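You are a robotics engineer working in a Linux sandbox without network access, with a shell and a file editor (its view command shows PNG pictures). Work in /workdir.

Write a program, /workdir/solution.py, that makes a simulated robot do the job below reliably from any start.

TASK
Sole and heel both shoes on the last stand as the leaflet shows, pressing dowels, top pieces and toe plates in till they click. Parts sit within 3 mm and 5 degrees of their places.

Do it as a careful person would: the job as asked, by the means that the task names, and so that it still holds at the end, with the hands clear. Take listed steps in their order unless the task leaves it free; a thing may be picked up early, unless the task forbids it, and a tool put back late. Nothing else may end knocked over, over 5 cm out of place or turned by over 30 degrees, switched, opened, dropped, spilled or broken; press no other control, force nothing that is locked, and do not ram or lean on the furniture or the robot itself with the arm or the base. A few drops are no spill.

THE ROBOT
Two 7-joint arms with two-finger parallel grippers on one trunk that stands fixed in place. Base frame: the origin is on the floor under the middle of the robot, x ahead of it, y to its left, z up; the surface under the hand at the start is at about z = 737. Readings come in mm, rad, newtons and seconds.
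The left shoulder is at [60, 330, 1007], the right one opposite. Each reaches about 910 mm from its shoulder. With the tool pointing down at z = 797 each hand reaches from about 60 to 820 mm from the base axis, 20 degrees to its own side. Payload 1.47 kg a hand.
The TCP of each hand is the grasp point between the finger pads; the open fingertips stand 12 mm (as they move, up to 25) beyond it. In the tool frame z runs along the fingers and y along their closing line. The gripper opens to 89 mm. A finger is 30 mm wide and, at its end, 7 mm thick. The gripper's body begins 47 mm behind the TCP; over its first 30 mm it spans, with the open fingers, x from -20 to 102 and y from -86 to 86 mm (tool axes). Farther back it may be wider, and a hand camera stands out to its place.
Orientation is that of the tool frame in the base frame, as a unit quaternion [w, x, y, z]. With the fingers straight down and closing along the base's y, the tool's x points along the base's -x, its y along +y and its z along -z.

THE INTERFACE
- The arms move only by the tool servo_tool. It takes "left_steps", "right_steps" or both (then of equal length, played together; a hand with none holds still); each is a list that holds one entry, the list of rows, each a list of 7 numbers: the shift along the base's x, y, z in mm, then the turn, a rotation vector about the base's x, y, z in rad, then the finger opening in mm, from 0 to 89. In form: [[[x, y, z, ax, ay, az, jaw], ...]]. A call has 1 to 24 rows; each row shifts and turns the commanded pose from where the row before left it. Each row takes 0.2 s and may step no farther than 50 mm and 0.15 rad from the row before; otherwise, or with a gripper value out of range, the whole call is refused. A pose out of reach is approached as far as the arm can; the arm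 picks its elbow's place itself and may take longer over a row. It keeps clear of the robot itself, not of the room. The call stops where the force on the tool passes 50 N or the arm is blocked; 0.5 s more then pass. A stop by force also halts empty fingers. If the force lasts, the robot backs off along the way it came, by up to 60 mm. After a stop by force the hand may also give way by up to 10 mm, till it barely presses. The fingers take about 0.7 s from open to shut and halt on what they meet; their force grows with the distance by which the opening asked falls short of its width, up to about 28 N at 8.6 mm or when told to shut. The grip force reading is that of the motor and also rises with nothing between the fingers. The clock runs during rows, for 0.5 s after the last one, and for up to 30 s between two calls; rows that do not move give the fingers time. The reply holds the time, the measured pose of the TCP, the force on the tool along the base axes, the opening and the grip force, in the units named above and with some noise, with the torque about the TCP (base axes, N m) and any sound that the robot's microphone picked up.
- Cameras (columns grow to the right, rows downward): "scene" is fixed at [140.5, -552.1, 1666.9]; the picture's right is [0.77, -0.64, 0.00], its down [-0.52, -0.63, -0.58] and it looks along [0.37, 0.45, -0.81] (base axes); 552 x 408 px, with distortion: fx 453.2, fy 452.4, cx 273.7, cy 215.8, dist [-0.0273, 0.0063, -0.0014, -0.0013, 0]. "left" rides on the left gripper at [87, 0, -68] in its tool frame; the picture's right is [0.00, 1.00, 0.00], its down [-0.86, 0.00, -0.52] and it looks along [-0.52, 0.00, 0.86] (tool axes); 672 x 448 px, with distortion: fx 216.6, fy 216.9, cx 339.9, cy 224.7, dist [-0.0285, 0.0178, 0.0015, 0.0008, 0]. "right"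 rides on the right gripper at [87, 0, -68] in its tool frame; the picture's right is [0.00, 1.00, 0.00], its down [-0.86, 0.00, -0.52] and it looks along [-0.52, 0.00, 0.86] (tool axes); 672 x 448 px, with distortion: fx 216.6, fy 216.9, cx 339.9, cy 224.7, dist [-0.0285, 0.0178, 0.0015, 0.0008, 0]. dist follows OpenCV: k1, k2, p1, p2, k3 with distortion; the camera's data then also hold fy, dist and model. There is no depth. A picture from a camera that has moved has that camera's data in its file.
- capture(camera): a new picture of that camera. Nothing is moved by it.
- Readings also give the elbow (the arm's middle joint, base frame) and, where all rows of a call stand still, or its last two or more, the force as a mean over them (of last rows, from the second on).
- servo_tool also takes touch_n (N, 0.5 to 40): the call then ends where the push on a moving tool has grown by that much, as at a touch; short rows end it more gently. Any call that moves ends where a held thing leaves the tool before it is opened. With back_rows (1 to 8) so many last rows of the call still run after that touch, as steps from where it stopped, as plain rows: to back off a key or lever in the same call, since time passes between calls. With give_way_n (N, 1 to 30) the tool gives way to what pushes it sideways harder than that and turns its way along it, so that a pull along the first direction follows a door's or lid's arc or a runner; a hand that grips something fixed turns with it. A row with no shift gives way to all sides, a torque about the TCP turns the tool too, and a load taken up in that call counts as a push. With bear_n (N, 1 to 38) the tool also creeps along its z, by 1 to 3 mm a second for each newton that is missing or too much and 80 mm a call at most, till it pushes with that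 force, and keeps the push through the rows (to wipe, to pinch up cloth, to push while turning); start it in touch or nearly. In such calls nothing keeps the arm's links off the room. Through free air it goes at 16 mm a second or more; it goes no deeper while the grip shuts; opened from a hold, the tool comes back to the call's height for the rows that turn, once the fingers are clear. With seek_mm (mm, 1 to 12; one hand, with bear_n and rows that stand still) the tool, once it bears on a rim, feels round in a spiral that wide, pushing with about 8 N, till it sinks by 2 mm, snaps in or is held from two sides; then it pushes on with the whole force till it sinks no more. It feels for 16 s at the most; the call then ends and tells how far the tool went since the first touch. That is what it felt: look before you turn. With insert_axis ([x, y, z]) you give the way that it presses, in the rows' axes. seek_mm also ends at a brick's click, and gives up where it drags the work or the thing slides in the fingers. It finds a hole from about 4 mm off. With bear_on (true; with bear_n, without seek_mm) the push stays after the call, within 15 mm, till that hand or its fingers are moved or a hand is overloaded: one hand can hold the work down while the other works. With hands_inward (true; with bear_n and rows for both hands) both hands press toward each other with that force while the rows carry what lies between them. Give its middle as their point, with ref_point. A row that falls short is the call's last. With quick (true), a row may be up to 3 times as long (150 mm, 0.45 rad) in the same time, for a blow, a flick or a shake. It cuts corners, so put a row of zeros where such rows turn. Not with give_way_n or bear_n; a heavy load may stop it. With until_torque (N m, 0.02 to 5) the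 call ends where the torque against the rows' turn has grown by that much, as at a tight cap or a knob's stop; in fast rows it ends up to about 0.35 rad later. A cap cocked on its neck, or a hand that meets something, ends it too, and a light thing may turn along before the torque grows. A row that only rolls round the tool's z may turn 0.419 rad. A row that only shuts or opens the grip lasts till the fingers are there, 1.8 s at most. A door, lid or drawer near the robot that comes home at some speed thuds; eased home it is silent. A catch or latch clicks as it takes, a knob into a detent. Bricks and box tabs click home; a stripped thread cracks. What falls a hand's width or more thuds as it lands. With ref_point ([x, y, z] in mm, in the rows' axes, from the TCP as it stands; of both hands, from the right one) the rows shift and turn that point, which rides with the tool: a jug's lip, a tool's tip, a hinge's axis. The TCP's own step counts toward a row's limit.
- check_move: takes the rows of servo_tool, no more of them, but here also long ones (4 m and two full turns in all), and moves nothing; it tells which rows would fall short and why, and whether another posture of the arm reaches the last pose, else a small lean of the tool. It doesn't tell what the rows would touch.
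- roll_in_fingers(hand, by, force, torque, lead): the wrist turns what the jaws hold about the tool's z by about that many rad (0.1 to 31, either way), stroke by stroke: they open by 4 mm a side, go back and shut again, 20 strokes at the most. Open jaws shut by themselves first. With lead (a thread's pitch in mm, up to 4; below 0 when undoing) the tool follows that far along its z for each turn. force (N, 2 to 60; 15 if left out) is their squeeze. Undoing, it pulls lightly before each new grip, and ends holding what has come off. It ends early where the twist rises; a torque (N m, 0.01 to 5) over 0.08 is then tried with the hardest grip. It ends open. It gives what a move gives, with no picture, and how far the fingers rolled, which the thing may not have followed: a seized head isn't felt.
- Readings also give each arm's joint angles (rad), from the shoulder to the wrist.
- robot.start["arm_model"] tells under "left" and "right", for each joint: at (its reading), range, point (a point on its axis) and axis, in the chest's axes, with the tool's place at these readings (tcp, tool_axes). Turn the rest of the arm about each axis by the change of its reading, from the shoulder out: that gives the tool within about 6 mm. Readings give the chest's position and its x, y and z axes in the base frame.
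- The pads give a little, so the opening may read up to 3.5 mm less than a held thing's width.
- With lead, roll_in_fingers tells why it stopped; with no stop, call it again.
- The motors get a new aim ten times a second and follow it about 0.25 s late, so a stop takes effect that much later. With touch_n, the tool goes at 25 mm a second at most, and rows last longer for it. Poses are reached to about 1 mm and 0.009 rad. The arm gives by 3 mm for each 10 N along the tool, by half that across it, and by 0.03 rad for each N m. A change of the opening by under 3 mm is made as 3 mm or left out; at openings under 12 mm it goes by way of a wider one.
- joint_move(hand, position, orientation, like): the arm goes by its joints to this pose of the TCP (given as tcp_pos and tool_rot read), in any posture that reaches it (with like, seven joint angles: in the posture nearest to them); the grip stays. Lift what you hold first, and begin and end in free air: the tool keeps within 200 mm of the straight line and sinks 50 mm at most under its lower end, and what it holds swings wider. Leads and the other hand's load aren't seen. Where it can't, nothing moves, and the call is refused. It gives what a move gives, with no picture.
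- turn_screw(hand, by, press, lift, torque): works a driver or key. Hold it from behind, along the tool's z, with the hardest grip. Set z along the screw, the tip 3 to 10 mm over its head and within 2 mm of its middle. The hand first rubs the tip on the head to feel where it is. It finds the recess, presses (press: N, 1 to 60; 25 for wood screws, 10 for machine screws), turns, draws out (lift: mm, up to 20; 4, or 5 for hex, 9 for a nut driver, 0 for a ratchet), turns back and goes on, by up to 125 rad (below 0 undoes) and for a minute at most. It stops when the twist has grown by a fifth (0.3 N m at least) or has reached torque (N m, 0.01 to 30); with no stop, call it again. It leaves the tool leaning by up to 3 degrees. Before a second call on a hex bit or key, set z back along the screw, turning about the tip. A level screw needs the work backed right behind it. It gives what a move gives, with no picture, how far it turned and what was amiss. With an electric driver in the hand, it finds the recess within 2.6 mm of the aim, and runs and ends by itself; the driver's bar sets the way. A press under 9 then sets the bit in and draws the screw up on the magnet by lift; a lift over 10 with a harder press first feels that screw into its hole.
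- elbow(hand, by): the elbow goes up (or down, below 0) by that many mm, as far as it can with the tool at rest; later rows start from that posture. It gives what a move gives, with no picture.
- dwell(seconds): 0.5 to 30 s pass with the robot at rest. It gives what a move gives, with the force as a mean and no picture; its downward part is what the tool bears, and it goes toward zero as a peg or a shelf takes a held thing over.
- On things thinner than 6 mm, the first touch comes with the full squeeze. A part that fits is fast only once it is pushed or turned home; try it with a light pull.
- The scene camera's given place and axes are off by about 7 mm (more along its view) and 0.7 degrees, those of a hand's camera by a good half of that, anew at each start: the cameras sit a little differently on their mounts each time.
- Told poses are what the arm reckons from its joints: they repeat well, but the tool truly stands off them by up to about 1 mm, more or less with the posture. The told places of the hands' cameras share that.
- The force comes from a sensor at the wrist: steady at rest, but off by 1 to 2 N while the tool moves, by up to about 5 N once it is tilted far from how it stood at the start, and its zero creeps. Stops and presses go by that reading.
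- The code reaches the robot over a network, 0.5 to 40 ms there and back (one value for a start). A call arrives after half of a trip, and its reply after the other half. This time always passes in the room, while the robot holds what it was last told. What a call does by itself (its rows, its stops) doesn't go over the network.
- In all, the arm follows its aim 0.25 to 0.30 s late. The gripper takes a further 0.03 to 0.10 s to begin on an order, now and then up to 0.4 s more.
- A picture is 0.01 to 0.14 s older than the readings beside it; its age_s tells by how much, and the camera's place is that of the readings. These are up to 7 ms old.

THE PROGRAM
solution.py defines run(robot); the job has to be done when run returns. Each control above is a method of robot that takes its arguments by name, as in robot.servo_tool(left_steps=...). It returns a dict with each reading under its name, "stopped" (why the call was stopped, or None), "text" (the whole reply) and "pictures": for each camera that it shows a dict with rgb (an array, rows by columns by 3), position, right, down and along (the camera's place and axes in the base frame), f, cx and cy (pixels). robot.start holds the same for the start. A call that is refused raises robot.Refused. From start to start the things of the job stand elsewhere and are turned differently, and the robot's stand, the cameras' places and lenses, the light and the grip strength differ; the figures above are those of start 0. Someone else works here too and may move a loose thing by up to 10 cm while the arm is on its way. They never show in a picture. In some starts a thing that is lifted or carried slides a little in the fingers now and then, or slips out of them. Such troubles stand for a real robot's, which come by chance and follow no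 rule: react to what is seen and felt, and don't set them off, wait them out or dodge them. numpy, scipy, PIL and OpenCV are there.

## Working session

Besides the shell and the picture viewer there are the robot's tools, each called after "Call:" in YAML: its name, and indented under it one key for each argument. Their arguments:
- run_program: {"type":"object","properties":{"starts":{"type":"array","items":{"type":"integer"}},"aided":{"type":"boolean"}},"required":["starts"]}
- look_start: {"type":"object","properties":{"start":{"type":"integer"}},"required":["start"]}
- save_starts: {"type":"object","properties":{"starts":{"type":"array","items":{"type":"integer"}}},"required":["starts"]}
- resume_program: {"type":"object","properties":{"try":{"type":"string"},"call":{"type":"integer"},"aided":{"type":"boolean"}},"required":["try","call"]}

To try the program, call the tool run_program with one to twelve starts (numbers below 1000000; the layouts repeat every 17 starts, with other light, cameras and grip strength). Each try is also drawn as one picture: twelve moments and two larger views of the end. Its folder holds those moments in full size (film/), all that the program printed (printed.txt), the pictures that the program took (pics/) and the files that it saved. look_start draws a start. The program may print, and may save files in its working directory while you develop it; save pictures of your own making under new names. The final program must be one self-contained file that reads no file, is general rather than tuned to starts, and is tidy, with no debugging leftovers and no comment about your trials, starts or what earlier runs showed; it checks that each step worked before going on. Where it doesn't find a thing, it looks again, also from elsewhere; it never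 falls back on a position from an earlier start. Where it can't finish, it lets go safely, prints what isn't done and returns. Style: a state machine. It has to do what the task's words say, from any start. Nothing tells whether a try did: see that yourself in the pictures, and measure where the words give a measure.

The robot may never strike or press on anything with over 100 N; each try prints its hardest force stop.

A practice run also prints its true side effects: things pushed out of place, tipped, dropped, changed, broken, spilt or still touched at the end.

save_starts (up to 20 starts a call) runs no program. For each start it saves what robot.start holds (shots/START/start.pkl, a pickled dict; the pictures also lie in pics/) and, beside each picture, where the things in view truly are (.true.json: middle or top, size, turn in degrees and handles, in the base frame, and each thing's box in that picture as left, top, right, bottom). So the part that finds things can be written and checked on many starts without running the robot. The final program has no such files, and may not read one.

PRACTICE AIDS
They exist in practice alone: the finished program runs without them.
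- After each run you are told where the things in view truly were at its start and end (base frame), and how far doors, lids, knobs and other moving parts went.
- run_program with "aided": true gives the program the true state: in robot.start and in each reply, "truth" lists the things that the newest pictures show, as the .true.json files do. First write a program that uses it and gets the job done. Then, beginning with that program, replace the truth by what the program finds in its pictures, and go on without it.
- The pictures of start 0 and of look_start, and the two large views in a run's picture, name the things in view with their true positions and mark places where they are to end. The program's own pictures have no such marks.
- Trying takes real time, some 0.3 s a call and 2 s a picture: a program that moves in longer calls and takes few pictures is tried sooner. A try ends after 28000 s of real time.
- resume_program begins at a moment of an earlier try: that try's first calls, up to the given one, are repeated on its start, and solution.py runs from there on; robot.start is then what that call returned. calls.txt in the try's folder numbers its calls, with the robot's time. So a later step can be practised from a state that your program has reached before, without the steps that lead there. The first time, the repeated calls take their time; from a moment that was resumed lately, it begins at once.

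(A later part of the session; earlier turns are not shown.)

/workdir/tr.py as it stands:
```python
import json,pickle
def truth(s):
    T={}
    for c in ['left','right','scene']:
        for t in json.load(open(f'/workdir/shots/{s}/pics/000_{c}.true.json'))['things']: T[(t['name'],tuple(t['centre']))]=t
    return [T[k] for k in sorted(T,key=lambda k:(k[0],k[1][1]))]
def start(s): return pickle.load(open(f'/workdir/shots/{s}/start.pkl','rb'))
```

```bash
cd /workdir && cat build.py dbg.py ed.py sm.py lg.py; cat t20.py t22.py t35.py; ls; ls runs 2>/dev/null | tail -30
```

```text
"""build.py clean | build.py "dict(...)" [run call] [extra.py]"""
import sys,glob,pickle,base64
src=''.join(open(f).read() for f in sorted(glob.glob('/workdir/src/*.py')))
if sys.argv[1]!='clean':
    cfg=eval(sys.argv[1]); rest=sys.argv[2:]; extra=''
    if rest and rest[-1].endswith('.py'): extra=open(rest.pop()).read()
    if rest:
        S=pickle.load(open(glob.glob(f'/workdir/runs/{rest[0]}*/snaps.pkl')[0],'rb')); cfg['call']=int(rest[1]); cfg['snap']=base64.b64encode(S[cfg['call']]).decode()
    src+=f'\nCONFIG={cfg!r}\n'+open('/workdir/dbg.py').read()+extra
if sys.argv[1]=='clean': src=''.join(l for l in src.splitlines(True) if not l.rstrip().endswith('# DEBUG'))
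compile(src,'solution.py','exec'); open('/workdir/solution.py','w').write(src); print(len(src.splitlines()),'lines')


# ================= development only =================
import pickle as _pk, time as _time, os as _os, traceback as _tb, builtins as _bi, io as _io, base64 as _b64, zlib as _zl
np.set_printoptions(precision=2, suppress=True, linewidth=220)
_LOG = open('log.txt', 'w') if not globals().get('OFFLINE') else None
def _log(*a):
    if _LOG: _bi.print(*a, file=_LOG); _LOG.flush()
    else: _bi.print(*a)
def print(*a):
    _log('>>>', *a)
    if _LOG and (CONFIG.get('loud') or CONFIG.get('snap') or 'Traceback' in str(a[0])): _bi.print(*a)
_S = dict(calls=0, pics=0, quiet=0, t0=_time.time(), snap=0)
_SHAPES = {f'{k}': v for k, v in list(globals().items()) if isinstance(v, Shape)}
_SHAPES.update({f'SHOE_{k}': v for k, v in SHOES.items()}); _SHAPES.update({f'SOLE_{k}': v for k, v in SOLES.items()}); _SHAPES.update({f'CORK_{k}': v for k, v in CORKS.items()})
def _ps(p): return f'{p[:3,3]} yaw {yaw_of(p):.1f} tilt {tilt_of(p):.1f}'
_call = Link.call
def _call2(self, control, **a):
    r = _call(self, control, **a); _S['calls'] += 1
    if control == 'capture':
        _S['pics'] += 1
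        if 'truth' in r: _S['truth'] = r['truth']
        return r
    h = a.get('hand') or ('left' if 'left_steps' in a else 'right')
    rows = a.get(h + '_steps', [[]])[0]
    ex = {k: v for k, v in r.items() if not (k.startswith('left_') or k.startswith('right_') or 'joints allow' in k or k in ('stopped', 'text', 'clock', 'chest position', 'chest axes', 'pictures', 'truth'))}
    _log(f'   #{_S["calls"]} t{r["clock"]:.0f} {h[0]} {control if control!="servo_tool" else len(rows)}', np.sum(rows, 0)[:3] if rows else '', f'j{rows[-1][6]:.0f}' if rows else '',
         {k: v for k, v in a.items() if 'steps' not in k and k != 'insert_axis'} or '', '->', r[h + '_tcp_pos'], 'F', r[h + '_contact_force'], 'o', r[h + '_opening'], 'g', r[h + '_grip_force'],
         'q567', np.degrees(r[h + '_joint angles'][4:]).round(), (r['stopped'] or '')[:70], ex or '')
    return r
Link.call = _call2
_view = Arm.view
def _view2(self, picture, obstacles=None):
    v = _view(self, picture, obstacles); v.n = _S['pics']
    if _LOG:
        p = {k: x for k, x in picture.items() if k != 'rgb'}; p['png'] = cv2.imencode('.png', np.ascontiguousarray(picture['rgb'][:, :, ::-1]))[1]
        _pk.dump(dict(picture=p, fix=self.fix, grey=self.grey, tool=self.tool, opening=self.opening, obstacles=obstacles and obstacles.__dict__, truth=_S.get('truth')), open(f'view_{v.n:03d}.pkl', 'wb'))
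        _log(f'   view {v.n} {self.side}')
    return v
Arm.view = _view2
_fit = fit
_FITS = []
def fit(shape, views, guess, slack, *a, **k):
    s = _fit(shape, views, guess, slack, *a, **k)
    if not _S['quiet']:
        _log(f'  fit {shape.name} v{[v.n for v in views]} q{s.quality:.2f} s{s.seen:.2f} {_ps(s.pose)} d', shape.centre(s.pose) - shape.centre(guess), turn_vector(s.pose @ inverse(guess)))
        _FITS.append(([k for k, v in _SHAPES.items() if v is shape][0], [v.n for v in views], s.pose))
    return s
_locate = Bench.locate
def _locate2(self, shape, views, *a, **k):
    _S['quiet'] += 1; t = _time.time()
    try: r = _locate(self, shape, views, *a, **k)
    finally: _S['quiet'] -= 1
    _log(f'  locate {shape.name} v{[v.n for v in views]} {_time.time()-t:.1f}s', *[_ps(p.pose) for p in r])
    for p in r: _FITS.append(([k for k, v in _SHAPES.items() if v is shape][0], [v.n for v in views], p.pose))
    return r
Bench.locate = _locate2
_cal = calibrate
def calibrate(*a):
    f, s = _cal(*a); _log('  calibrate', len(a[0]), f[:3, 3], turn_vector(f), _ps(s), a[3]); return f, s
class _P(_pk.Pickler):
    def persistent_id(s, o):
        if isinstance(o, Shape): return ('shape', [k for k, v in _SHAPES.items() if v is o][0])
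        if isinstance(o, Link): return ('link', '')
        if isinstance(o, View): return ('none', '')
        if isinstance(o, type) and globals().get(o.__name__) is o: return ('class', o.__name__)
class _OldHold:
    def __new__(c, *a): return object.__new__(c)
def _unpickle(data, link):
    class U(_pk.Unpickler):
        def persistent_load(s, p): return dict(shape=_SHAPES.get(p[1]), link=link, none=None)[p[0]] if p[0] != 'class' else _OldHold if p[1] == 'Hold' and CONFIG.get('old') else globals()[p[1]]
    return U(_io.BytesIO(data)).load()
def _wrap(name):
    f = getattr(Job, name)
    def g(self):
        _log(f'== {name} [{20-len(self.steps)}]', self.steps and f'{self.step.shape.name} {self.step.side}', f'call {_S["calls"]} real {_time.time()-_S["t0"]:.0f}')
        if _LOG and name in ('find', 'plan', 'align', 'insert', 'press', 'inspect', 'recover', 'search', 'grasp', 'finish'):
            b = _io.BytesIO(); _P(b).dump((name, self.__dict__)); _SNAPS.setdefault(_S['calls'], _zl.compress(b.getvalue()))
        if name == 'find' and (20 - len(self.steps) >= CONFIG.get('stop', 99) or _S['calls'] > CONFIG.get('cap', 850)): return None
        if name == 'find' and 20 - len(self.steps) in CONFIG.get('skip', ()):
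            self.steps.pop(0); return self.find if self.steps else self.finish
        if name in CONFIG.get('hook', {}): return globals()[CONFIG['hook'][name]](self, f)
        if name == 'approach':
            h = self.hold; _log(f'  plan {h.arm.side} cost {h.cost:.0f} w{h.grip.width} {tuple(h.manner)} pick {_ps(h.pick@h.tool)} put {_ps(h.put@h.tool)}')
            if h.cost > 90 or self.errand != 'insert': print('HOLD', h.arm.side[0], round(h.cost), round(h.grip.width), tuple(map(int, h.manner)), 'via ' + self.errand if self.errand != 'insert' else '')
        return f(self)
    g.__name__ = name
    setattr(Job, name, g)
_SNAPS = {}
_names = list(Job.__dict__)
for _n in _names[_names.index('find_stand'):]:
    if not _n.startswith('_'): _wrap(_n)
_run = run
def run(robot):
    try:
        if CONFIG.get('snap'):
            link = Link(robot); job = Job.__new__(Job)
            name, job.__dict__ = _unpickle(_zl.decompress(_b64.b64decode(CONFIG['snap'])), link)
            _S['calls'] = CONFIG['call']
            if not hasattr(job, 'failures'):
                job.failures, job.visited, job.place, job.presses, job.hold = [], [], None, 0, None
                for a in job.arms.values(): a.load = 0
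                job.bench.leads = [Lead(*l, 180) for l in job.bench.leads]
            if not hasattr(job, 'unsurveyed'): job.unsurveyed = []
            job.run(getattr(job, CONFIG.get('state', name)))
        else: _run(robot)
    except Exception:
        print(_tb.format_exc())
    finally:
        _pk.dump(_FITS, open('fits.pkl', 'wb')); _pk.dump(_SNAPS, open('snaps.pkl', 'wb'))
        print(f'calls {_S["calls"]} pics {_S["pics"]} real {_time.time()-_S["t0"]:.0f}')
def _p(p): return {'a':'src/a_geometry.py','b':'src/b_shapes.py','c':'src/c_vision.py','d':'src/d_arm.py','e':'src/e_bench.py','f':'src/f_job.py'}.get(p,p)
def sub(p,a,b,new):
    p=_p(p); s=open(p).read(); i=s.index(a); j=s.index(b,i+1) if b else len(s); open(p,'w').write(s[:i]+new+s[j:])
def rep(p,a,b):
    p=_p(p); s=open(p).read(); assert s.count(a)==1,(a,s.count(a)); open(p,'w').write(s.replace(a,b))
#!/usr/bin/env python3
# sm.py run[/start] [-a]: one line per step; without -a only the steps with something to note
import sys,re,glob
pat=sys.argv[1].replace('/','_start'); ALL='-a' in sys.argv
for d in sorted(glob.glob('/workdir/runs/'+pat) or glob.glob('/workdir/runs/'+pat+'_*'),key=lambda d:int(d.split('start')[-1])):
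    steps={}; cur=None; last=''
    for l in open(d+'/log.txt'):
        m=re.match(r'== (\w+) \[(\d+)\] (.*) call (\d+)',l)
        if m:
            cur=steps.setdefault(int(m[2]),[m[3].replace(' right',' R').replace(' left',' L')+' #'+m[4]+':'])
            if m[1] in('search','give_up','put_down','set_aside'): cur.append(m[1].upper()[:6])
        elif l.startswith('>>> calls'): last=l[4:].strip()
        elif l.startswith('>>>') and cur is not None:
            t=re.sub(r'\s+',' ',l[4:].strip()).replace('[ ','[').replace(' ]',']'); t=re.sub(r'^short [a-z ]+','sh ',t); t=re.sub(r'(\d\.\d)\d(?=[ \]])',r'\1',t) if not t.startswith('seen') else t[:10]+re.sub(r'(\d\.\d)\d',r'\1',t[10:])
            t=re.sub(r'stopped in row \d+ \(\w+ hand\): ','',t)
            cur.append(t[:70])
        elif re.match(r'\w+Error',l): cur.append(l.strip())
        elif 'thud' in l: cur.append('THUD')
    n=int(d.split('start')[-1]); print('#',d.split('/')[-1],f'L{n%17}',last,'steps',max(steps))
    for k,v in steps.items():
        t=' | '.join(v); t=re.sub(r'(SEARCH \| ){2,}',lambda m:f'SEARCHx{m[0].count("S")} | ',t)
        if ALL or re.search(r'SEARCHx|Setback|NOT|GIVE|Error|THUD|seek [^89]|rubbed|slid \[[^\]]*[2-9]\.|HOLD . (1[3-9]|[2-9]\d)\d|via|pressed 0',t): print(' ',k,t[:int(sys.argv[-1]) if sys.argv[-1].isdigit() and len(sys.argv)>2 else 420])
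#!/usr/bin/env python3
# lg.py run/start 'from regex' 'to regex' [width] : compact slice of a log
import sys,re,glob
d=(glob.glob('/workdir/runs/'+sys.argv[1].replace('/','_start')) or glob.glob(f'/workdir/runs/{sys.argv[1]}*'))[0]
on=False; w=int(sys.argv[4]) if len(sys.argv)>4 else 190
for l in open(d+'/log.txt'):
    if on and re.search(sys.argv[3],l): break
    if not on and re.search(sys.argv[2],l): on=True
    if not on: continue
    if not (len(sys.argv)>5 and 'q' in sys.argv[5]): l=re.sub(r' q567 \[[^]]*\]','',l)
    l=re.sub(r"'stops so far': '[^']*',? ?",'',l)
    l=re.sub(r"'stopped in row[^']*': (\"[^\"]*\"|'[^']*'),? ?",'',l)
    l=re.sub(r'stopped in row (\d+) \(\w+ hand\): the force on the tool changed by as m\w*',r'TOUCH\1',l)
    l=re.sub(r'stopped in row (\d+) \(\w+ hand\):',r'STOP\1',l)
    l=re.sub(r"\{'touch_n': (\d+)\}",r'T\1',l); l=l.replace('{}','').replace('np.float64','')
    l=re.sub(r'Grip\(at=.*?width=([\d.]+).*?\)',r'w\1',l)
    l=re.sub(r'\s+',' ',l).replace('[ ','[').replace(' ]',']').replace(', ',' ').strip()
    if l.startswith('view'): continue
    print(l[:w])
from off import *
import os
ST['quiet']=1
def mk(L):
    class R: start=start(L)
    job=Job(R); T=truth(L); level=np.mean([t['centre'][2] for t in T if 'lift' in t['name']])-21
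    C=pickle.load(open('stands.pkl','rb')) if os.path.exists('stands.pkl') else {}
    if L not in C:
        P=[]
        for s in (L,L+17):
            class R2: start=start(s)
            lv=np.mean([t['centre'][2] for t in truth(s) if 'lift' in t['name']])-21
            for arm in Job(R2).arms.values():
                v=arm.view(R2.start['pictures'][arm.side])
                for g in sheet_guesses(STAND,v,frame(550,0,lv+SHOE_HEIGHT),330,np.arange(0,360,6),1):
                    f=fit(STAND,[v],g,[20,20,15,.7,.7,8],14)
                    if f.quality>.8: P.append([*f.pose[:2,3],yaw_of(f.pose)])
        C[L]=np.mean(P,0); pickle.dump(C,open('stands.pkl','wb'))
    st=frame(*C[L][:2],level+SHOE_HEIGHT,C[L][2]); b=job.bench=Bench(st); job.arm=job.arms['left']
    for a in job.arms.values(): a.stand=st
    for side in MIRROR:
        t=[t for t in T if 'pale' in t['name']][side=='left']
        pl=[p for s,p in mat_places(side) if s is PALE_LIFT][0]
        mat=frame(*t['centre'],t['yaw'])@frame(*-PALE_LIFT.middle)@inverse(pl); b.mats[side]=mat
        for s,p in mat_places(side):
            p=mat@p
            if s.name=='sole':
                t=[t for t in T if 'sole' in t['name']][side=='left']; p=frame(*t['centre'],t['yaw'],t['tilt'])@frame(*-s.middle)
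            b.loose.append(Part(s,p))
    return job
if __name__=='__main__':
  for L in range(17):
    job=mk(L); o=[]
    for side in MIRROR:
        sh=SOLES[side]; p=job.loose(sh)[0]; rel=inverse(shoe_on(job.bench.stand,side))@p.pose
        job.steps=[s for s in leaflet_steps() if s.shape is sh]
        H=sorted(ways_to_hold(job.arms.values(),p,[shifted(job.shoe@job.step.place,6*UP)],job.bench.obstacles(p)),key=lambda h:h.cost)
        o.append(f'{side[0]} grip@{apply(rel,(68,0,0))[:2].round()} yaw{yaw_of(rel):.0f} '+(f'{H[0].arm.side[0]} c{H[0].cost:.0f} w{H[0].grip.width} {tuple(map(int,H[0].manner))}' if H else 'NONE'))
    print(L,job.bench.stand[:2,3].round(),' | '.join(o))
from t20 import *
for L in range(17):
    job=mk(L); o=[]; all_=leaflet_steps()
    for i,st in enumerate(all_[:18]):
        job.steps=all_[i:]; job.use=lambda a:None; t=time.time()
        import off; lg=off._log; off._log=lambda *a:None
        try: job.plan()
        except Setback: o.append(f'{i}:NONE'); continue
        finally: off._log=lg
        h=job.hold; o.append(f'{h.arm.side[0]}{h.cost:.0f}'+(f'/{job.errand}{(h.put-h.pick)[:2,3].round()}{tuple(map(int,h.manner))}' if job.errand!='insert' else ''))
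        job.part.pose=job.shoe@st.place; job.bench.loose.remove(job.part); job.bench.fitted.append(job.part)
    print(L,*o)
from t20 import *
CONFIG['old']=1
LEFT={0:(600,501,0,34),1:(490,287,8,7),2:(670,55,0,97),3:(622,142,0,6),4:(518,483,0,-149),5:(522,87,10,-27),6:(578,624,0,-24),7:(493,521,0,90),8:(558,601,0,-16),9:(615,544,0,-128),10:(766,191,0,-47),11:(453,427,0,-114),12:(509,393,0,-179),13:(536,495,0,155),14:(780,85,0,130),15:(645,543,0,172),16:(710,314,0,-173)}
def late(L):
    """the job when only the toe plates are left"""
    job=mk(L); b=job.bench; run=f'028/{L}' if L>7 or L==4 else f'020/{L}'; S=pickle.load(open(rd(run)+'/snaps.pkl','rb'))
    o=snap(run,[c for c in sorted(S) if c>50][0]).bench; b.leaflet=o.leaflet
    b.fitted=[Part(s.shape,shoe_on(b.stand,s.side)@s.place) for s in job.steps[:18]]; job.steps=job.steps[18:]
    t=[t for t in truth(L)+truth(L+17) if 'toe' in t['name']][0]; x,y,z,yaw=LEFT[L]
    b.loose=[Part(TOE_PLATE,frame(*t['centre'][:2],b.level+(10.6 if t['tilt']>20 else 24 if L==8 else 16),t['yaw'],49 if t['tilt']>20 else 0)),Part(TOE_PLATE,frame(x,y,b.level+z+16,yaw))]
    return job
if __name__=='__main__':
  for L,i in ((6,0),(10,1),(14,1)):
    job=late(L); p=job.bench.loose[i]; ob=job.bench.obstacles(p)
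    for arm in job.arms.values():
        rows=[]
        for lean in range(0,81,8):
            r=''
            for az in range(-100,101,10):
                ok=[]
                for tw in range(0,360,30):
                    tool=frame(*p.centre,az,-lean)@DOWN@frame(yaw=tw)@frame(z=-19)
                    if arm.strain(tool)<np.inf and clearance(arm,tool,40,ob)>0: ok.append(tw)
                r+=' '+('.' if not ok else 'A' if 0 in ok or 180 in ok else 'o')
            rows.append(f'{lean:3d}'+r)
        if any(c in r for r in rows for c in 'Ao'): print(L,arm.side,'yaw',round(yaw_of(p.pose)),'(az -100..100)'); print('\n'+'\n'.join(r for r in rows if 'A' in r or 'o' in r))
ba.py
build.py
c1.py
crop.py
cz.py
dbg.py
e1.py
ed.py
ex1.py
ex2.py
ex3.py
geo.py
lg.py
lib0.py
m0.py
m1.py
m1b.py
m2.py
m3.py
mont.py
off.py
parts.pkl
pics
runs
shoe11.pkl
shoe6.pkl
shots
show.py
sm.py
solution.py
src
src_v1
src_v2
stands.pkl
start0
t1.py
t10.py
t11.py
t12.py
t13.py
t14.py
t15.py
t16.py
t17.py
t18.py
t19.py
t2.py
t20.py
t21.py
t22.py
t23.py
t3.py
t30.py
t31.py
t32.py
t33.py
t34.py
t35.py
t36.py
t37.py
t38.py
t4.py
t5.py
t6.py
t7.py
t8.py
t9.py
tr.py
v
x1.py
x2.py
x3.py
x4.py
x5.py
x6.py
x7.py
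z.py
020_start6
020_start7
021_start11
021_start13
021_start14
021_start16
021_start18
021_start24
021_start4
021_start8
021_start9
022_start8
023_start25
024_start25
025_start25
026_start25
027_start9
028_start10
028_start11
028_start12
028_start13
028_start14
028_start15
028_start16
028_start4
028_start8
028_start9
029_start10
030_start10
031_start10
```

```bash
cd /workdir && cp -r src src_v3 && cat off.py cz.py && time python3 t22.py
```

```text
import glob,time,sys,pickle,zlib
OFFLINE=True; CONFIG={}
for f in sorted(glob.glob('/workdir/src/*.py')): exec(compile(open(f).read(),f,'exec'))
exec(compile(open('/workdir/dbg.py').read(),'dbg.py','exec'))
from tr import *
from mont import mont
SH=_SHAPES; ps=_ps; ST=_S; rawfit=_fit
def rd(run): return (glob.glob(f'/workdir/runs/{run}') or glob.glob('/workdir/runs/'+run.replace('/','_start')) or glob.glob(f'/workdir/runs/{run}*'))[0]
def view(run,n):
    d=pickle.load(open(f'{rd(run)}/view_{int(n):03d}.pkl','rb')); p=d['picture']; p['rgb']=cv2.imdecode(p['png'],1)[:,:,::-1]
    o=None
    if d['obstacles']: o=Obstacles.__new__(Obstacles); o.__dict__=d['obstacles']
    v=View(p,d['fix'],d['grey'],d['tool'],d['opening'],o); v.n=int(n); v.truth=d.get('truth'); return v
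def snap(run,call=None):
    S=pickle.load(open(rd(run)+'/snaps.pkl','rb'))
    class R: start=start(0)
    job=Job.__new__(Job); name,job.__dict__=_unpickle(zlib.decompress(S[call if call is not None else min(S)]),Link(R)); return job
def draw(im,v,shape,pose,c=(0,255,0),sc=1,o=(0,0)):
    P=apply(pose,shape.contour(v,pose)[0])
    for p,s in zip(v.project(P),v.shows(P)): cv2.circle(im,tuple(((p+.5-o)*sc-.5).round().astype(int)),0 if sc<2 else 1,c if s else (0,0,255),-1)
def image(v,sc=1): return cv2.resize(np.ascontiguousarray(v.rgb[:,:,::-1].astype(np.uint8)),None,fx=sc,fy=sc,interpolation=cv2.INTER_CUBIC if sc>1 else cv2.INTER_AREA)
if __name__=='__main__':
    # off.py cols scale run:n ...   (suffix - for no overlay)
    cols,sc=int(sys.argv[1]),float(sys.argv[2]); ims=[]
    for a in sys.argv[3:]:
        if ':' in a: run,a=a.split(':')
        v=view(run,a.rstrip('-')); im=image(v,sc)
        if not a.endswith('-'):
            for k,ns,pose in pickle.load(open(rd(run)+'/fits.pkl','rb')):
                if v.n in ns: draw(im,v,SH[k],pose,(0,255,0),sc)
        cv2.putText(im,f'{run}:{a}',(5,20),0,0.6,(0,255,255),2); ims.append(im)
    mont(ims,cols,'/workdir/v/a.png')
# cz.py cols half scale run:n@x,y,z ... crop round a 3D point; suffix - for no overlay
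from off import *
cols,half,sc=int(sys.argv[1]),int(sys.argv[2]),float(sys.argv[3]); ims=[]
for a in sys.argv[4:]:
    if '@' in a: a,p=a.split('@'); P=np.array(eval(p),float)
    if ':' in a: run,a=a.split(':')
    v=view(run,a.rstrip('-')); c=v.project(P).round().astype(int); o=c-half
    full=cv2.copyMakeBorder(np.ascontiguousarray(v.rgb[:,:,::-1].astype(np.uint8)),300,300,300,300,0)
    im=cv2.resize(full[o[1]+300:o[1]+300+2*half,o[0]+300:o[0]+300+2*half],None,fx=sc,fy=sc,interpolation=cv2.INTER_CUBIC)
    if not a.endswith('-'):
        last={}
        for k,ns,pose in pickle.load(open(rd(run)+'/fits.pkl','rb')):
            if v.n in ns: last[k,tuple((pose[:3,3]/20).round())]=pose
        for (k,_),pose in last.items(): draw(im,v,SH[k],pose,(0,255,0),sc,o)
    cv2.putText(im,f'{run}:{a}',(5,20),0,0.6,(0,255,255),2); ims.append(im)
mont(ims,cols,'/workdir/v/a.png')
>>> 0 r74 l70 l56 r62 r67 r68 l62 l63 l64 r81 r59 l46 l45 r57 r69 l49 l60 r74
>>> 1 r77 l72 l61 r69 r63 r65 l68 l69 l40 r57/slide[-40.  -1.](0, 180, 0) r66 l45 l46 r64 l75 l90 l66 r97
>>> 2 r81 l78 l66 r67 r71 r73 l74 l76 l64 r52 r51 l59 l60 r49 r58 l62 l67 r75
>>> 3 r72 l74 l68 r58 r62 r65 l76 l79 l54 r56 r54 l51 l59 r53 r55 l53 l63 r60
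>>> 4 r73 l72 l59 r60 r65 r67 l60 l63 l64 r118 r48 l57 l56 r47 r54 l62 l66 r65
>>> 5 r71 l78 l65 r59 r64 r66 l69 l71 l84 r63 r49 l55 l55 r49 r54 l56 l68 r64
>>> 6 r73 l69 l62 r124 r67 r69 l69 l70 l42 r87 l64 l46 l49 r90 r68 r100 l59 r70
>>> 7 r77 l71 l58 r63 r67 r68 l64 l65 l112 r61 r55 l50 l50 r53 r68 l55 l63 r75
>>> 8 r77 l68 l61 r83 r71 r73 l69 l71 l72/slide[-39.   9.](0, 180, -24) r66 l63 l46 l50 r63 r63 r84 l58 r65
>>> 9 r68 l69 l52 r62 r66 r67 l60 l71 l63 r61/slide[ -5. -40.](0, 180, -16) r59 l44 l54 r60 r60 l45 l59 r63
>>> 10 r72 l73 l66 r99 r64 r66 l73 l75 l42 r67 r65 l46 l55 r65 r65 l50 l61 r67
>>> 11 r76 l70 l58 r65 r68 r69 l59 l62 l126 r55 r52 l56 l55 r47 l78 l111 l58 r93
>>> 12 r79 l75 l72 r68 r73 r73 l69 l70 l73 r41 r54 l69 l69 r51 r66 l72 l74 r75
>>> 13 r69 l68 l57 r57 r63 r65 l63 l64 l66/slide[ 1. 40.](0, 0, 24) r111 r54 l49 l49 r54 r56 l50 l58 r59
>>> 14 r72 l72 l58 r62 r70 r71 l62 l64 l54 r62 r60 l44 l44 r60 r61 l46 l61 r64
>>> 15 r73 l72 l61 r68 r66 r67 l67 l67 l60 r78/slide[  0. -40.](0, 0, 24) l66 l47 l44 r66 r66 l90 l61 r75
>>> 16 r74 l79 l67 r62 r67 r68 l68 l71 r86 r52 r46 l65 l64 r44 r59 l68 l70 r70
real	7m3.490s
user	7m1.743s
sys	0m0.120s
```

```bash
cd /workdir && ./sm.py 028 -a 260 | head -120
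```

```text
# 028_start4 L4 calls 738 pics 168 real 1291 steps 20
  0 shank R #0: | sh 3.5 | seen 0.96 [-1.1 -0.3 -1.2] [0.0 -0.1 -0.3] | before -0.3
  1 shank L #58: | sh 4.7 | seen 0.95 [-1.4 0.1 -1.2] [0.0 -0.0 0.3] | before -0.1
  2 cork filler L #82: | sh 4.6 | seen 0.95 [0.3 0.4 -0.8] [-0.3 -0.0 -0.1] | before -0.1
  3 cork filler R #102: | sh 4.2 | seen 0.91 [-0.6 -0.2 0.9] [0.1 -0.0 -0.2] | before -0.4
  4 dowel R #120: | sh 5.8 | before 6.0 | pressed 1 26 -0.1
  5 dowel R #141: | sh 5.6 | before 5.7 | pressed 1 38 -1.1
  6 dowel L #164: | seek 9.8 | sh 6.0 | before -6.3 | Setback: the dowel does not go home | SEARCHx4 | Setback: the arm was blocked (forearm on something outside); the comma | SEARCHx14 | HOLD l 141 8 (0, 180, 32) | sh 5.8 | before 5.0 | pressed 0 48 2.1 | before 
  7 dowel L #440: | sh 4.4 | before 5.0 | pressed 1 26 -1.4
  8 sole L #461: | slid [6.1 0.6 -5.2] [0.6 6.3 1.9] | sh 0.7 | seen 0.95 [0.0 -0.7 0.2] [0.0 0.0 -0.0] | before 0.6
  9 sole R #479: | sh 1.1 | seen 0.96 [0.1 -0.6 0.2] [-0.0 0.0 -0.1] | before 0.5
  10 dark lift R #504: | sh 0.7 | seen 0.9 [0.0 0.3 0.3] [-0.1 0.0 0.0] | before 0.3
  11 dark lift L #525: | sh 0.0 | seen 0.88 [0.0 0.4 -0.2] [0.0 -0.0 -0.0] | before 0.6
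  12 pale lift L #550: | sh 0.8 | seen 0.93 [0.4 -0.1 0.5] [0.2 -0.0 -0.3] | before 0.6
  13 pale lift R #570: | slid [0.1 0.2 -2.9] [0.7 0.0 0.3] | sh 0.7 | seen 0.95 [-0.2 0.1 0.6] [-0.1 0. -0.0] | before 0.2
  14 dark lift R #595: | sh 0.5 | seen 0.89 [0.1 0.3 0.5] [-0.0 0.0 -0.2] | before 0.2
  15 dark lift L #616: | sh 0.3 | seen 0.93 [-0.0 0.1 -0.3] [-0.0 0.0 0.5] | before 0.7
  16 top piece L #636: | sh 0.8 | held push 1 26 -2.0 | seen 0.89 [-0.4 0.3 -0.0] [-0.0 0.0 0.1] | before 0.2
  17 top piece R #658: | sh 1.5 | held push 1 26 -0.6 | seen 0.96 [-0.6 0.3 -0.1] [-0.0 -0.0 -0.4] | before 0.2
  18 toe plate R #680: | sh 2.1 | seen 0.95 [-0.2 0.5 1.7] [0.0 -0. 0.6] | before 1.4 | pressed 1 38 -0.0
  19 toe plate L #708: | sh 6.7 | seen 0.95 [0.3 0.6 2.3] [0. 0. -1.2] | before 1.7 | pressed 1 26 0.3
  20 [] #737:
# 028_start8 L8 calls 640 pics 127 real 1166 steps 20
  0 shank R #0: | sh 4.4 | seen 0.95 [-1.6 -0.2 -1.2] [0.0 -0.0 -0.1] | before 0.2
  1 shank L #57: | sh 4.6 | seen 0.96 [-1.2 0.2 -1.1] [0. -0.0 0.0] | before 0.2
  2 cork filler L #81: | sh 4.5 | seen 0.96 [0.1 0.5 -1.0] [-0.2 -0.0 -0.1] | before -0.1
  3 cork filler R #103: | slid [-0.0 2.9 -2.0] [0.0 0.5 -0.5] | sh 3.1 | seen 0.89 [0.7 0.1 1.4] [0.0 0.0 -0.3] | before 0.1
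  4 dowel R #123: | sh 5.6 | before 6.5 | pressed 1 42 -0.1
  5 dowel R #149: | sh 5.9 | before 6.1 | pressed 1 26 -1.2
  6 dowel L #175: | sh 6.8 | before 6.6 | pressed 1 26 -0.2
  7 dowel L #196: | sh 4.6 | before 5.4 | pressed 1 26 -1.2
  8 sole L #216: | HOLD l 92 0 (0, 180, -24) via slide | HOLD l 85 0 (0, 180, -16) via slide | slid [-0.3 -0.2 -2.2] [-0.4 0.0 -0.1] | sh 0.2 | seen 0.94 [0.2 -0.0 -0.1] [0.0 0.1 0.1] | before 0.3
  9 sole R #263: | slid [0.0 -0.4 -0.3] [-0.5 -0.0 -0.1] | sh 0.3 | seen 0.87 [0.5 -0.4 0.1] [-0.0 0.0 -0.3] | before 0.8
  10 dark lift R #286: | sh 0.6 | seen 0.91 [-0.2 0.4 0.2] [-0.1 -0.0 -0.2] | before 0.2
  11 dark lift L #305: | sh 0.2 | seen 0.87 [-0.0 0.0 -0.3] [-0. -0.0 -0.0] | before 0.4
  12 pale lift L #328: | sh 0.4 | seen 0.92 [-0.2 -0.8 0.5] [0.1 -0.0 0.0] | before 0.3
  13 pale lift R #351: | sh 0.3 | seen 0.94 [0.1 0.2 0.2] [-0.1 -0.0 0.1] | before 0.5
  14 dark lift R #373: | sh 0.6 | seen 0.92 [0.0 0.3 0.1] [-0.1 0.0 0.3] | before 0.2
  15 dark lift L #395: | slid [-0.3 -0.0 -3.6] [0.4 0.3 0.1] | sh -0.0 | seen 0.88 [0.1 -0.2 0.0] [-0.0 -0.1 -0.5] | before 0.2
  16 top piece L #418: | THUD | Setback: the held thing left the tool; the commanded pose is now the m | HOLD l 99 54 (0, 0, 8) | Setback: the top piece is not where it was | HOLD l 102 54 (0, 0, 8) | Setback: the top piece is not where it was | SEARCHx3 | sh 1.3 |
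  17 top piece R #472: | Setback: the grip has missed | SEARCH | HOLD r 110 54 (0, 0, 8) | Setback: the grip has missed | SEARCH | HOLD r 113 54 (0, 180, 0) | sh 1.7 | held push 0 38 -17.3 | seen 0.64 [0.3 0.3 0.7] [-0.0 -0.0 -0.7] | before 1.4 | pressed 1 26 -0.7
  18 toe plate R #532: | HOLD l 130 40 (0, 0, -8) | sh 6.8 | seen 0.94 [0.6 0.3 2.3] [-0.0 -0.0 2.0] | Setback: the toe plate sits askew | sh 2.6 | seen 0.95 [0.4 0.3 2.1] [-0.0 -0.0 -0.8] | before 1.5 | pressed 1 26 0.2
  19 toe plate L #583: | HOLD r 119 21 (0, 180, -8) via set down | SEARCH | sh 7.1 | seen 0.68 [1.3 2.0 1.7] [-0.0 0.0 0.3] | before 1.6 | pressed 1 38 -0.2
  20 [] #638:
# 028_start9 L9 calls 523 pics 96 real 972 steps 20
  0 shank R #0: | sh 3.4 | seen 0.91 [-1.3 0.5 -1.3] [0.0 -0.0 -0.1] | before -0.2
  1 shank L #59: | sh 3.9 | seen 0.96 [-1.1 0.0 -0.8] [-0. -0.0 -0.3] | before -0.1
  2 cork filler L #82: | slid [0.0 0.3 -0.7] [0.4 0.2 0.4] | sh 3.8 | seen 0.93 [-0.4 -0.3 0.7] [-0.0 0.0 -0.1] | before -0.5
  3 cork filler R #103: | sh 4.9 | seen 0.86 [0.3 1.4 3.1] [0.3 -0.0 -0.0] | before -0.2
  4 dowel R #128: | sh 6.5 | before 6.0 | pressed 1 26 -1.1
  5 dowel R #150: | seek 9.2 | sh 3.5 | before 4.8 | pressed 1 38 -2.4
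  6 dowel L #174: | sh 6.4 | before 6.2 | pressed 1 26 -0.7
  7 dowel L #200: | sh 4.5 | before 5.2 | pressed 1 38 -2.2
  8 sole L #228: | sh 0.2 | seen 0.92 [0.1 -0.4 -0.1] [0.0 -0.0 -0.1] | before 0.2
  9 sole R #250: | Setback: the grip has missed | SEARCH | HOLD r 94 53 (0, 0, 0) | sh 0.4 | seen 0.87 [-0.5 -1.5 0.2] [-0.0 -0. -1.1] | before 0.5
  10 dark lift R #286: | sh -0.1 | seen 0.86 [-0.1 0.2 0.0] [-0.0 0.0 -0.3] | before 0.1
  11 dark lift L #306: | sh -0.0 | seen 0.85 [-0.2 -0. -0.2] [-0.0 0.0 0.1] | before 0.1
  12 pale lift L #331: | sh 0.5 | seen 0.91 [-0.1 -0.3 0.6] [0.1 -0.0 0.1] | before 0.1
  13 pale lift R #351: | sh 0.2 | seen 0.94 [0.0 0.4 0.5] [-0.2 0.0 -0.0] | before -0.0
  14 dark lift R #376: | sh 0.2 | seen 0.83 [-0.2 0.0 0.1] [-0.2 -0.0 -0.1] | before 0.4
  15 dark lift L #397: | sh 0.1 | seen 0.86 [0.6 0.0 0.0] [-0.3 -0.0 -0.5] | before 0.0
  16 top piece L #418: | sh 1.1 | held push 1 38 -7.3 | seen 0.9 [-0.1 -0.1 0.9] [-0.2 -0.1 1.5] | before 1.5
  17 top piece R #442: | sh 2.0 | held push 1 26 0.4 | seen 0.9 [-0.4 -0.2 -0.4] [-0.0 -0. -0.1] | before 0.2
  18 toe plate R #466: | sh 1.5 | seen 0.92 [0.2 0.7 1.9] [-0.0 0.1 0.7] | before 1.2 | pressed 1 26 -0.1
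  19 toe plate L #495: | sh 6.6 | seen 0.89 [0.8 -0.3 2.9] [-0.0 -0.0 -0.9] | before 1.7 | pressed 1 26 0.4
  20 [] #521:
# 028_start10 L10 calls 609 pics 122 real 1296 steps 18
  0 shank R #0: | Setback: the held thing left the tool; the commanded pose is now the m | SEARCH | sh 4.3 | seen 0.94 [-1.0 0.1 -1.0] [0. 0.0 0.5] | before -0.3
  1 shank L #71: | slid [-1.0 -0.1 -0.9] [0.0 1.4 -0.3] | sh 3.7 | seen 0.96 [-1.3 -0.2 -1.2] [0.0 -0.0 0.6] | before 0.3
  2 cork filler L #93: | sh 4.7 | seen 0.95 [0.0 1.0 -1.0] [-0.1 0.0 -0.0] | before -0.0
  3 cork filler R #114: | HOLD r 100 52 (0, 0, -8) | Setback: the cork filler sits badly in the fingers | Setback: the cork filler sits badly in the fingers | SEARCH | HOLD r 105 62 (0, 180, -24) | sh 4.7 | seen 0.86 [0.9 0.1 1.5] [-0.0 0.0 0.3] | before -0.4
  4 dowel R #165: | sh 5.7 | before 6.0 | pressed 1 26 -0.4
  5 dowel R #188: | sh 4.6 | before 5.5 | pressed 1 26 -1.5
  6 dowel L #211: | sh 6.0 | before 6.3 | pressed 1 26 0.5
  7 dowel L #236: | sh 4.7 | before 6.0 | pressed 1 26 -0.7
  8 sole L #261: | slid [0.3 -0.4 -0.2] [-1.0 0.0 0.0] | sh -0.2 | seen 0.95 [0.2 -0.4 -0.5] [0.0 -0.0 -0.2] | before -0.4
  9 sole R #283: | sh 0.5 | seen 0.75 [0.0 0.3 -0.0] [-0.0 0.1 0.2] | before 0.2
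  10 dark lift R #306: | sh 0.2 | seen 0.88 [-0.2 0.2 0.2] [-0.1 0.0 -0.2] | before 0.3
  11 dark lift L #325: | THUD | Setback: the held thing left the tool; the commanded pose is now the m | SEARCH | sh 0.7 | seen 0.85 [-0.3 -0.6 -0.5] [-0.3 -0.0 0.0] | before 0.3
  12 pale lift L #362: | sh 0.6 | seen 0.92 [-0.2 -1.0 0.3] [0.2 -0.0 -0.1] | before 0.4
  13 pale lift R #383: | sh 1.0 | seen 0.94 [0.4 0.1 0.5] [-0.0 -0.0 0.2] | before 0.2
  14 dark lift R #405: | sh -0.0 | seen 0.92 [0.1 0.7 0.3] [-0.1 0.0 -0.1] | before 0.6
  15 dark lift L #427: | sh 0.6 | seen 0.88 [0.3 0.0 -0.2] [0.1 -0.0 0.2] | before 0.6
  16 top piece L #446: | slid [-0.1 2.1 -2.1] [0.9 -0.3 -1.1] | sh 1.3 | held push 0 38 -9.1 | seen 0.93 [-0.4 0.8 0.6] [0.1 0.0 0.3] | before 1.6 | pressed 1 26 -0.0
  17 top piece R #471: | slid [0.3 -2.1 -1.5] [8.0 0.1 1.2] | sh 1.9 | held push 0 38 -20.4 | seen 0.64 [1.3 7.7 3.6] [-0.0 -0.3 -2.2] | before 3.6 | pressed 0 48 3.5 | seen 0.76 [0.6 8.2 1.1] [-0.3 -0.3 -0.1] | before 3.6 | pressed 0 48 3.6 | seen 0.75 [1.4 8.5 1.
  18 toe plate R #552: | HOLD r 106 21 (0, 180, 0) via set down | SEARCH | Setback: there is no way to take the toe plate | SEARCH | Setback: there is no way to take the toe plate | SEARCH | Setback: there is no way to take the toe plate | SEARCH | Setback: there i
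# 028_start11 L11 calls 349 pics 81 real 647 steps 7
  0 shank R #0: | sh 4.0 | seen 0.96 [-1.4 0.0 -1.1] [0.0 -0.1 0.2] | before -0.2
  1 shank L #57: | sh 4.9 | seen 0.96 [-1.3 0.1 -0.8] [0.0 -0.0 -0.6] | before 0.4
  2 cork filler L #81: | sh 5.0 | seen 0.95 [0.1 0.8 -0.9] [-0.2 0.0 -0.4] | before -0.1
  3 cork filler R #103: | sh 4.3 | seen 0.72 [-0.5 0.3 0.9] [-0.1 -0.0 -0.6] | before -0.6
  4 dowel R #121: | THUD | Setback: the held thing left the tool; the commanded pose is now the m | SEARCH | Setback: the held thing left the tool; the commanded pose is now the m | SEARCH | seek 9.4 | sh 3.3 | before 6.5 | pressed 1 38 -1.5
  5 dowel R #181: | sh 5.3 | before 5.0 | pressed 1 26 -1.3
  6 dowel L #202: | sh 4.3 | before 5.4 | pressed 1 26 -1.0
  7 dowel L #228: | Setback: there is no way to take the dowel | SEARCH | HOLD l 184 8 (0, 180, 32) | Setback: the grip has missed | SEARCH | HOLD r 174 8 (0, 180, 32) | Setback: the grip has missed | SEARCH | HOLD r 173 8 (0, 180, 32) | Setback: the grip has miss
# 028_start12 L12 calls 521 pics 96 real 946 steps 20
  0 shank R #0: | slid [-0.7 -0.0 -0.6] [0.2 1.2 -0.7] | sh 3.6 | seen 0.96 [-1.3 -0.1 -1.] [0.0 -0.0 -0.0] | before -0.3
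  1 shank L #54: | sh 4.2 | seen 0.96 [0.1 -0. 0.9] [-0.0 0.0 0.5] | before -0.1
  2 cork filler L #75: | sh 5.0 | seen 0.89 [-0.1 0.6 -0.6] [-0.2 0.0 0.0] | before -0.1
  3 cork filler R #97: | sh 4.1 | seen 0.96 [0.3 0.2 -0.7] [-0.2 0.0 -0.5] | before -0.3
  4 dowel R #122: | seek 9.0 | sh 4.6 | before 6.3 | pressed 1 38 -0.4
  5 dowel R #152: | seek 9.1 | sh 2.6 | before 5.2 | pressed 1 38 -0.7
  6 dowel L #178: | sh 4.8 | before 5.6 | pressed 1 26 -0.8
  7 dowel L #201: | sh 5.5 | before 6.1 | pressed 1 38 -0.6
  8 sole L #225: | sh 0.6 | seen 0.96 [0.2 0.0 0.0] [0.0 0.0 0.0] | before 0.5
  9 sole R #247: | slid [0.8 -0.4 -0.8] [0.0 1.2 -1.1] | sh 0.9 | seen 0.95 [0.2 -0.2 0.2] [-0.0 0.0 -0.0] | before 0.6
  10 dark lift R #268: | sh 0.4 | seen 0.88 [-0.1 0.7 0.4] [-0.1 0.0 0.4] | before -0.1
  11 dark lift L #293: | sh 0.6 | seen 0.89 [0.1 -0.0 0.1] [0.0 0.0 -0.1] | before 0.4
  12 pale lift L #312: | sh -0.0 | seen 0.89 [-0.6 -0.1 0.5] [0.2 -0.0 -0.4] | before -0.0
  13 pale lift R #335: | THUD | Setback: the held thing left the tool; the commanded pose is now the m | SEARCH | sh 1.0 | seen 0.92 [0.1 -0.5 0.7] [0.2 -0.0 -0.6] | before 0.3
  14 dark lift R #375: | sh 0.9 | seen 0.9 [-0.0 0.0 0.2] [-0.1 0.0 -0.2] | before 0.2
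  15 dark lift L #394: | slid [-0.5 0.1 -0.6] [0.3 0.0 0.0] | sh -0.2 | seen 0.87 [0.3 -0.4 0.1] [0.0 -0.0 -0.2] | before 0.3
  16 top piece L #414: | sh 1.8 | held push 1 26 0.4 | seen 0.93 [-0.6 0.1 -0.0] [-0.0 -0.0 0.1] | before 0.1
  17 top piece R #442: | sh 2.1 | held push 1 26 0.6 | seen 0.88 [-0.5 0.3 0.0] [0.0 -0.0 -0.1] | before 0.0
  18 toe plate R #464: | slid [0.0 1.4 -0.2] [-0.1 0.8 -1.5] | sh 2.9 | seen 0.93 [0.9 0.0 2.] [0.0 -0. 1.6] | before 1.2 | pressed 1 26 0.1
  19 toe plate L #493: | sh 2.2 | seen 0.92 [0.3 0.2 2.4] [-0.0 0.0 0.0] | before 1.6 | pressed 1 26 0.2
  20 [] #519:
# 028_start13 L13 calls 555 pics 108 real 1106 steps 19
  0 shank R #0: | sh 4.4 | seen 0.96 [-1.3 -0.1 -1.2] [-0.0 -0.0 0.9] | before -0.1
  1 shank L #54: | sh 4.2 | seen 0.96 [-1.6 -0.0 -1.7] [-0.0 -0.0 0.1] | before -0.5Exception ignored on flushing sys.stdout:
BrokenPipeError: [Errno 32] Broken pipe
```

```bash
cd /workdir && grep -n -A16 "def hand_balls" src_v2/d_arm.py; grep -n -A14 "def hand_balls" runs/028_start9/solution.py 2>/dev/null; ls runs/028_start9 | grep -v view_ ; cat x7.py t38.py; nproc; uptime
```

```text
18:def hand_balls(opening):
19-    """Balls (x, y, z, radius) in the tool's axes that cover the fingers, gripper and camera."""
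20-    half, tip = opening / 2, tip_reach(opening)
21-    side = np.r_[grid((-13, -6, 0, 6, 13), (half + 2, half + 5.5), (tip - 2, tip - 9), (2,)),
22-                 grid((-10, 0, 10), (half + 5.5,), (tip - 20, tip - 32), (6,)),
23-                 grid((-8, 8), (half + 10,), (tip - 49,), (12,)),
24-                 grid((-6, 6), (half + 27,), (tip - 66,), (16,)),
25-                 [(0, 42, -68, 24), (0, 28, -100, 42), (94, 12, -80, 26), (94, 36, -80, 26)]]
26-    return np.r_[side, side * [1, -1, 1, 1],
27-                 [(55, 0, -110, 34), (0, 0, -135, 48), (0, 0, -185, 52), (0, 0, -240, 58)]]
28-
29-
30-class Link:
31-    """The robot, with its latest readings and the clicks heard so far."""
32-
33-    def __init__(self, robot):
34-        self.robot, self.readings, self.clicks = robot, robot.start, 0
725:def hand_balls(opening):
726-    """Balls (x, y, z, radius) in the tool's axes that cover the fingers, gripper and camera."""
727-    half, tip = opening / 2, tip_reach(opening)
728-    side = np.r_[grid((-13, -6, 0, 6, 13), (half + 2, half + 5.5), (tip - 2, tip - 9), (2,)),
729-                 grid((-10, 0, 10), (half + 5.5,), (tip - 20, tip - 32), (6,)),
730-                 grid((-8, 8), (half + 10,), (tip - 49,), (12,)),
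731-                 grid((-5, 5), (half + 28,), (tip - 68, tip - 84), (13.5,)),
732-                 [(0, 42, -68, 24), (86, 12, -84, 22)]]
733-    rim = [(x, y, -94, 15) for x, y in circle(0, 0, 46, 16)]
734-    return np.r_[side, side * [1, -1, 1, 1], rim, [(55, 0, -110, 34)], grid((0,), (0,), (-125, -180, -240), (58,))]
735-
736-
737-class Link:
738-    """The robot, with its latest readings and the clicks heard so far."""
739-
calls.txt
film
film.png
fits.pkl
log.txt
pics
printed.txt
snaps.pkl
solution.py
def _run(robot):
    job=Job(robot); l,r=job.arms['left'],job.arms['right']
    g=frame(380,-110,830)@DOWN
    eye=np.array([380,190,1050.]); 
    t=frame(yaw=-90,pitch=-105)@DOWN; t=shifted(t,eye-apply(t,CAMERA)+[0,40,0])
    l.move(l.sweep(l.tool,frame(400,330,1050)@DOWN)); l.move(l.sweep(l.tool,t),rest=2)
    for yaw,jaw in ((0,0),(90,0),(45,34),(-90,53)):
        r.jaw=jaw; r.move(r.sweep(r.tool,g@frame(yaw=yaw)),rest=4); l.look(); print(r.tool.round(4).tolist())
from t35 import *
job=late(6); arm=job.arms['left']; m=start(6)['arm_model']['left']
from scipy.optimize import minimize
P,A,q0=map(np.array,(m['point'],m['axis'],m['at']))
T0=pose_of(np.array(m['tool_axes']).T,m['tcp'])
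def fk(q):
    T=np.eye(4); pts=[]
    for p,a,d in zip(P,A,q-q0):
        pts.append(apply(T,p)); T=T@turned(np.eye(4),np.degrees(d)*a,p)
    return T@T0,pts
for q4 in (120,130,135,140,145,150,155,157,160):
    q=q0.copy(); q[3]=np.radians(q4); T,pts=fk(q); print(q4,norm(pts[5]-pts[1]).round(1))
for p,yaw,l in (((785.5,251.5,807.7),71.8,11.3),((761.8,285.7,809),58.4,5.9)):
    print(arm.posture(frame(*p,yaw,-l)@DOWN).stretch, arm.posture(frame(*p,yaw,l)@DOWN).stretch)
for n in (6,12): v=view('025',n); print(arm.posture(pose_of(v.tool[:3,:3],[(785.5,251.5,807.7),(761.8,285.7,809)][n==12])).stretch)
2
 04:13:06 up  5:36,  0 users,  load average: 0.93, 0.80, 0.60
```

```bash
cd /workdir && cat runs/031_start10/log.txt | grep '>>>' | cut -c1-300; ls runs/031_start10; ls -t *.py | head -8; cat t36.py
```

```text
>>> [[1.0, 0.002, -0.006, 380.8], [0.002, -1.0, -0.002, -109.9], [-0.006, 0.002, -1.0, 829.5], [0.0, 0.0, 0.0, 1.0]]
>>> [[-0.0028, -1.0, -0.0014, 380.4], [-1.0, 0.0028, 0.0014, -108.9], [-0.0014, 0.0014, -1.0, 829.5], [0.0, 0.0, 0.0, 1.0]]
>>> [[0.7049, -0.7093, -0.0026, 380.4], [-0.7093, -0.7049, -0.0011, -108.7], [-0.0011, 0.0026, -1.0, 829.4], [0.0, 0.0, 0.0, 1.0]]
>>> [[0.0, 1.0, 0.0014, 380.4], [1.0, 0.0, -0.0014, -109.1], [-0.0014, 0.0014, -1.0, 829.0], [0.0, 0.0, 0.0, 1.0]]
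>>> calls 12 pics 4 real 18
calls.txt
film
film.png
fits.pkl
log.txt
pics
printed.txt
snaps.pkl
solution.py
view_001.pkl
view_002.pkl
view_003.pkl
view_004.pkl
t38.py
t37.py
t35.py
e1.py
t36.py
solution.py
x7.py
t34.py
from off import *
T=[np.array(eval(l)) for l in open('runs/031_start10/printed.txt') if l.startswith('[[')]
ims=[]
for n,(tool,jaw) in enumerate(zip(T,(0,0,34,53)),1):
    if n==4: continue
    v=view('031',n); s=1.6
    z,x=np.mgrid[340:-40:-1/s,125:-125:-1/s]
    im=sample(v.rgb,v.project(np.dstack([x,0*x,z])+tool[:3,3]),cv2.INTER_CUBIC)[:,:,::-1].clip(0,255).astype(np.uint8).copy()
    m=np.zeros(im.shape[:2],np.uint8); e=v.pose[:3,3]
    for b in hand_balls(jaw):
        p=apply(tool,b[:3]); k=(tool[1,3]-e[1])/(p[1]-e[1]); q=e+k*(p-e)-tool[:3,3]
        cv2.circle(m,(int((125-q[0])*s),int((340-q[2])*s)),int(b[3]*k*s),255,-1)
    cv2.drawContours(im,cv2.findContours(m,cv2.RETR_LIST,cv2.CHAIN_APPROX_NONE)[0],-1,(0,255,0),1)
    im[::32,::32]=(0,0,255); im[1::32,::32]=(0,0,255)
    ims.append(im)
mont(ims,3,'v/a.png')
```

```bash
cd /workdir && sed -i 's/    if n==4: continue/    if n==1: continue/' t36.py && python3 t36.py
```

```text
(no output)
```

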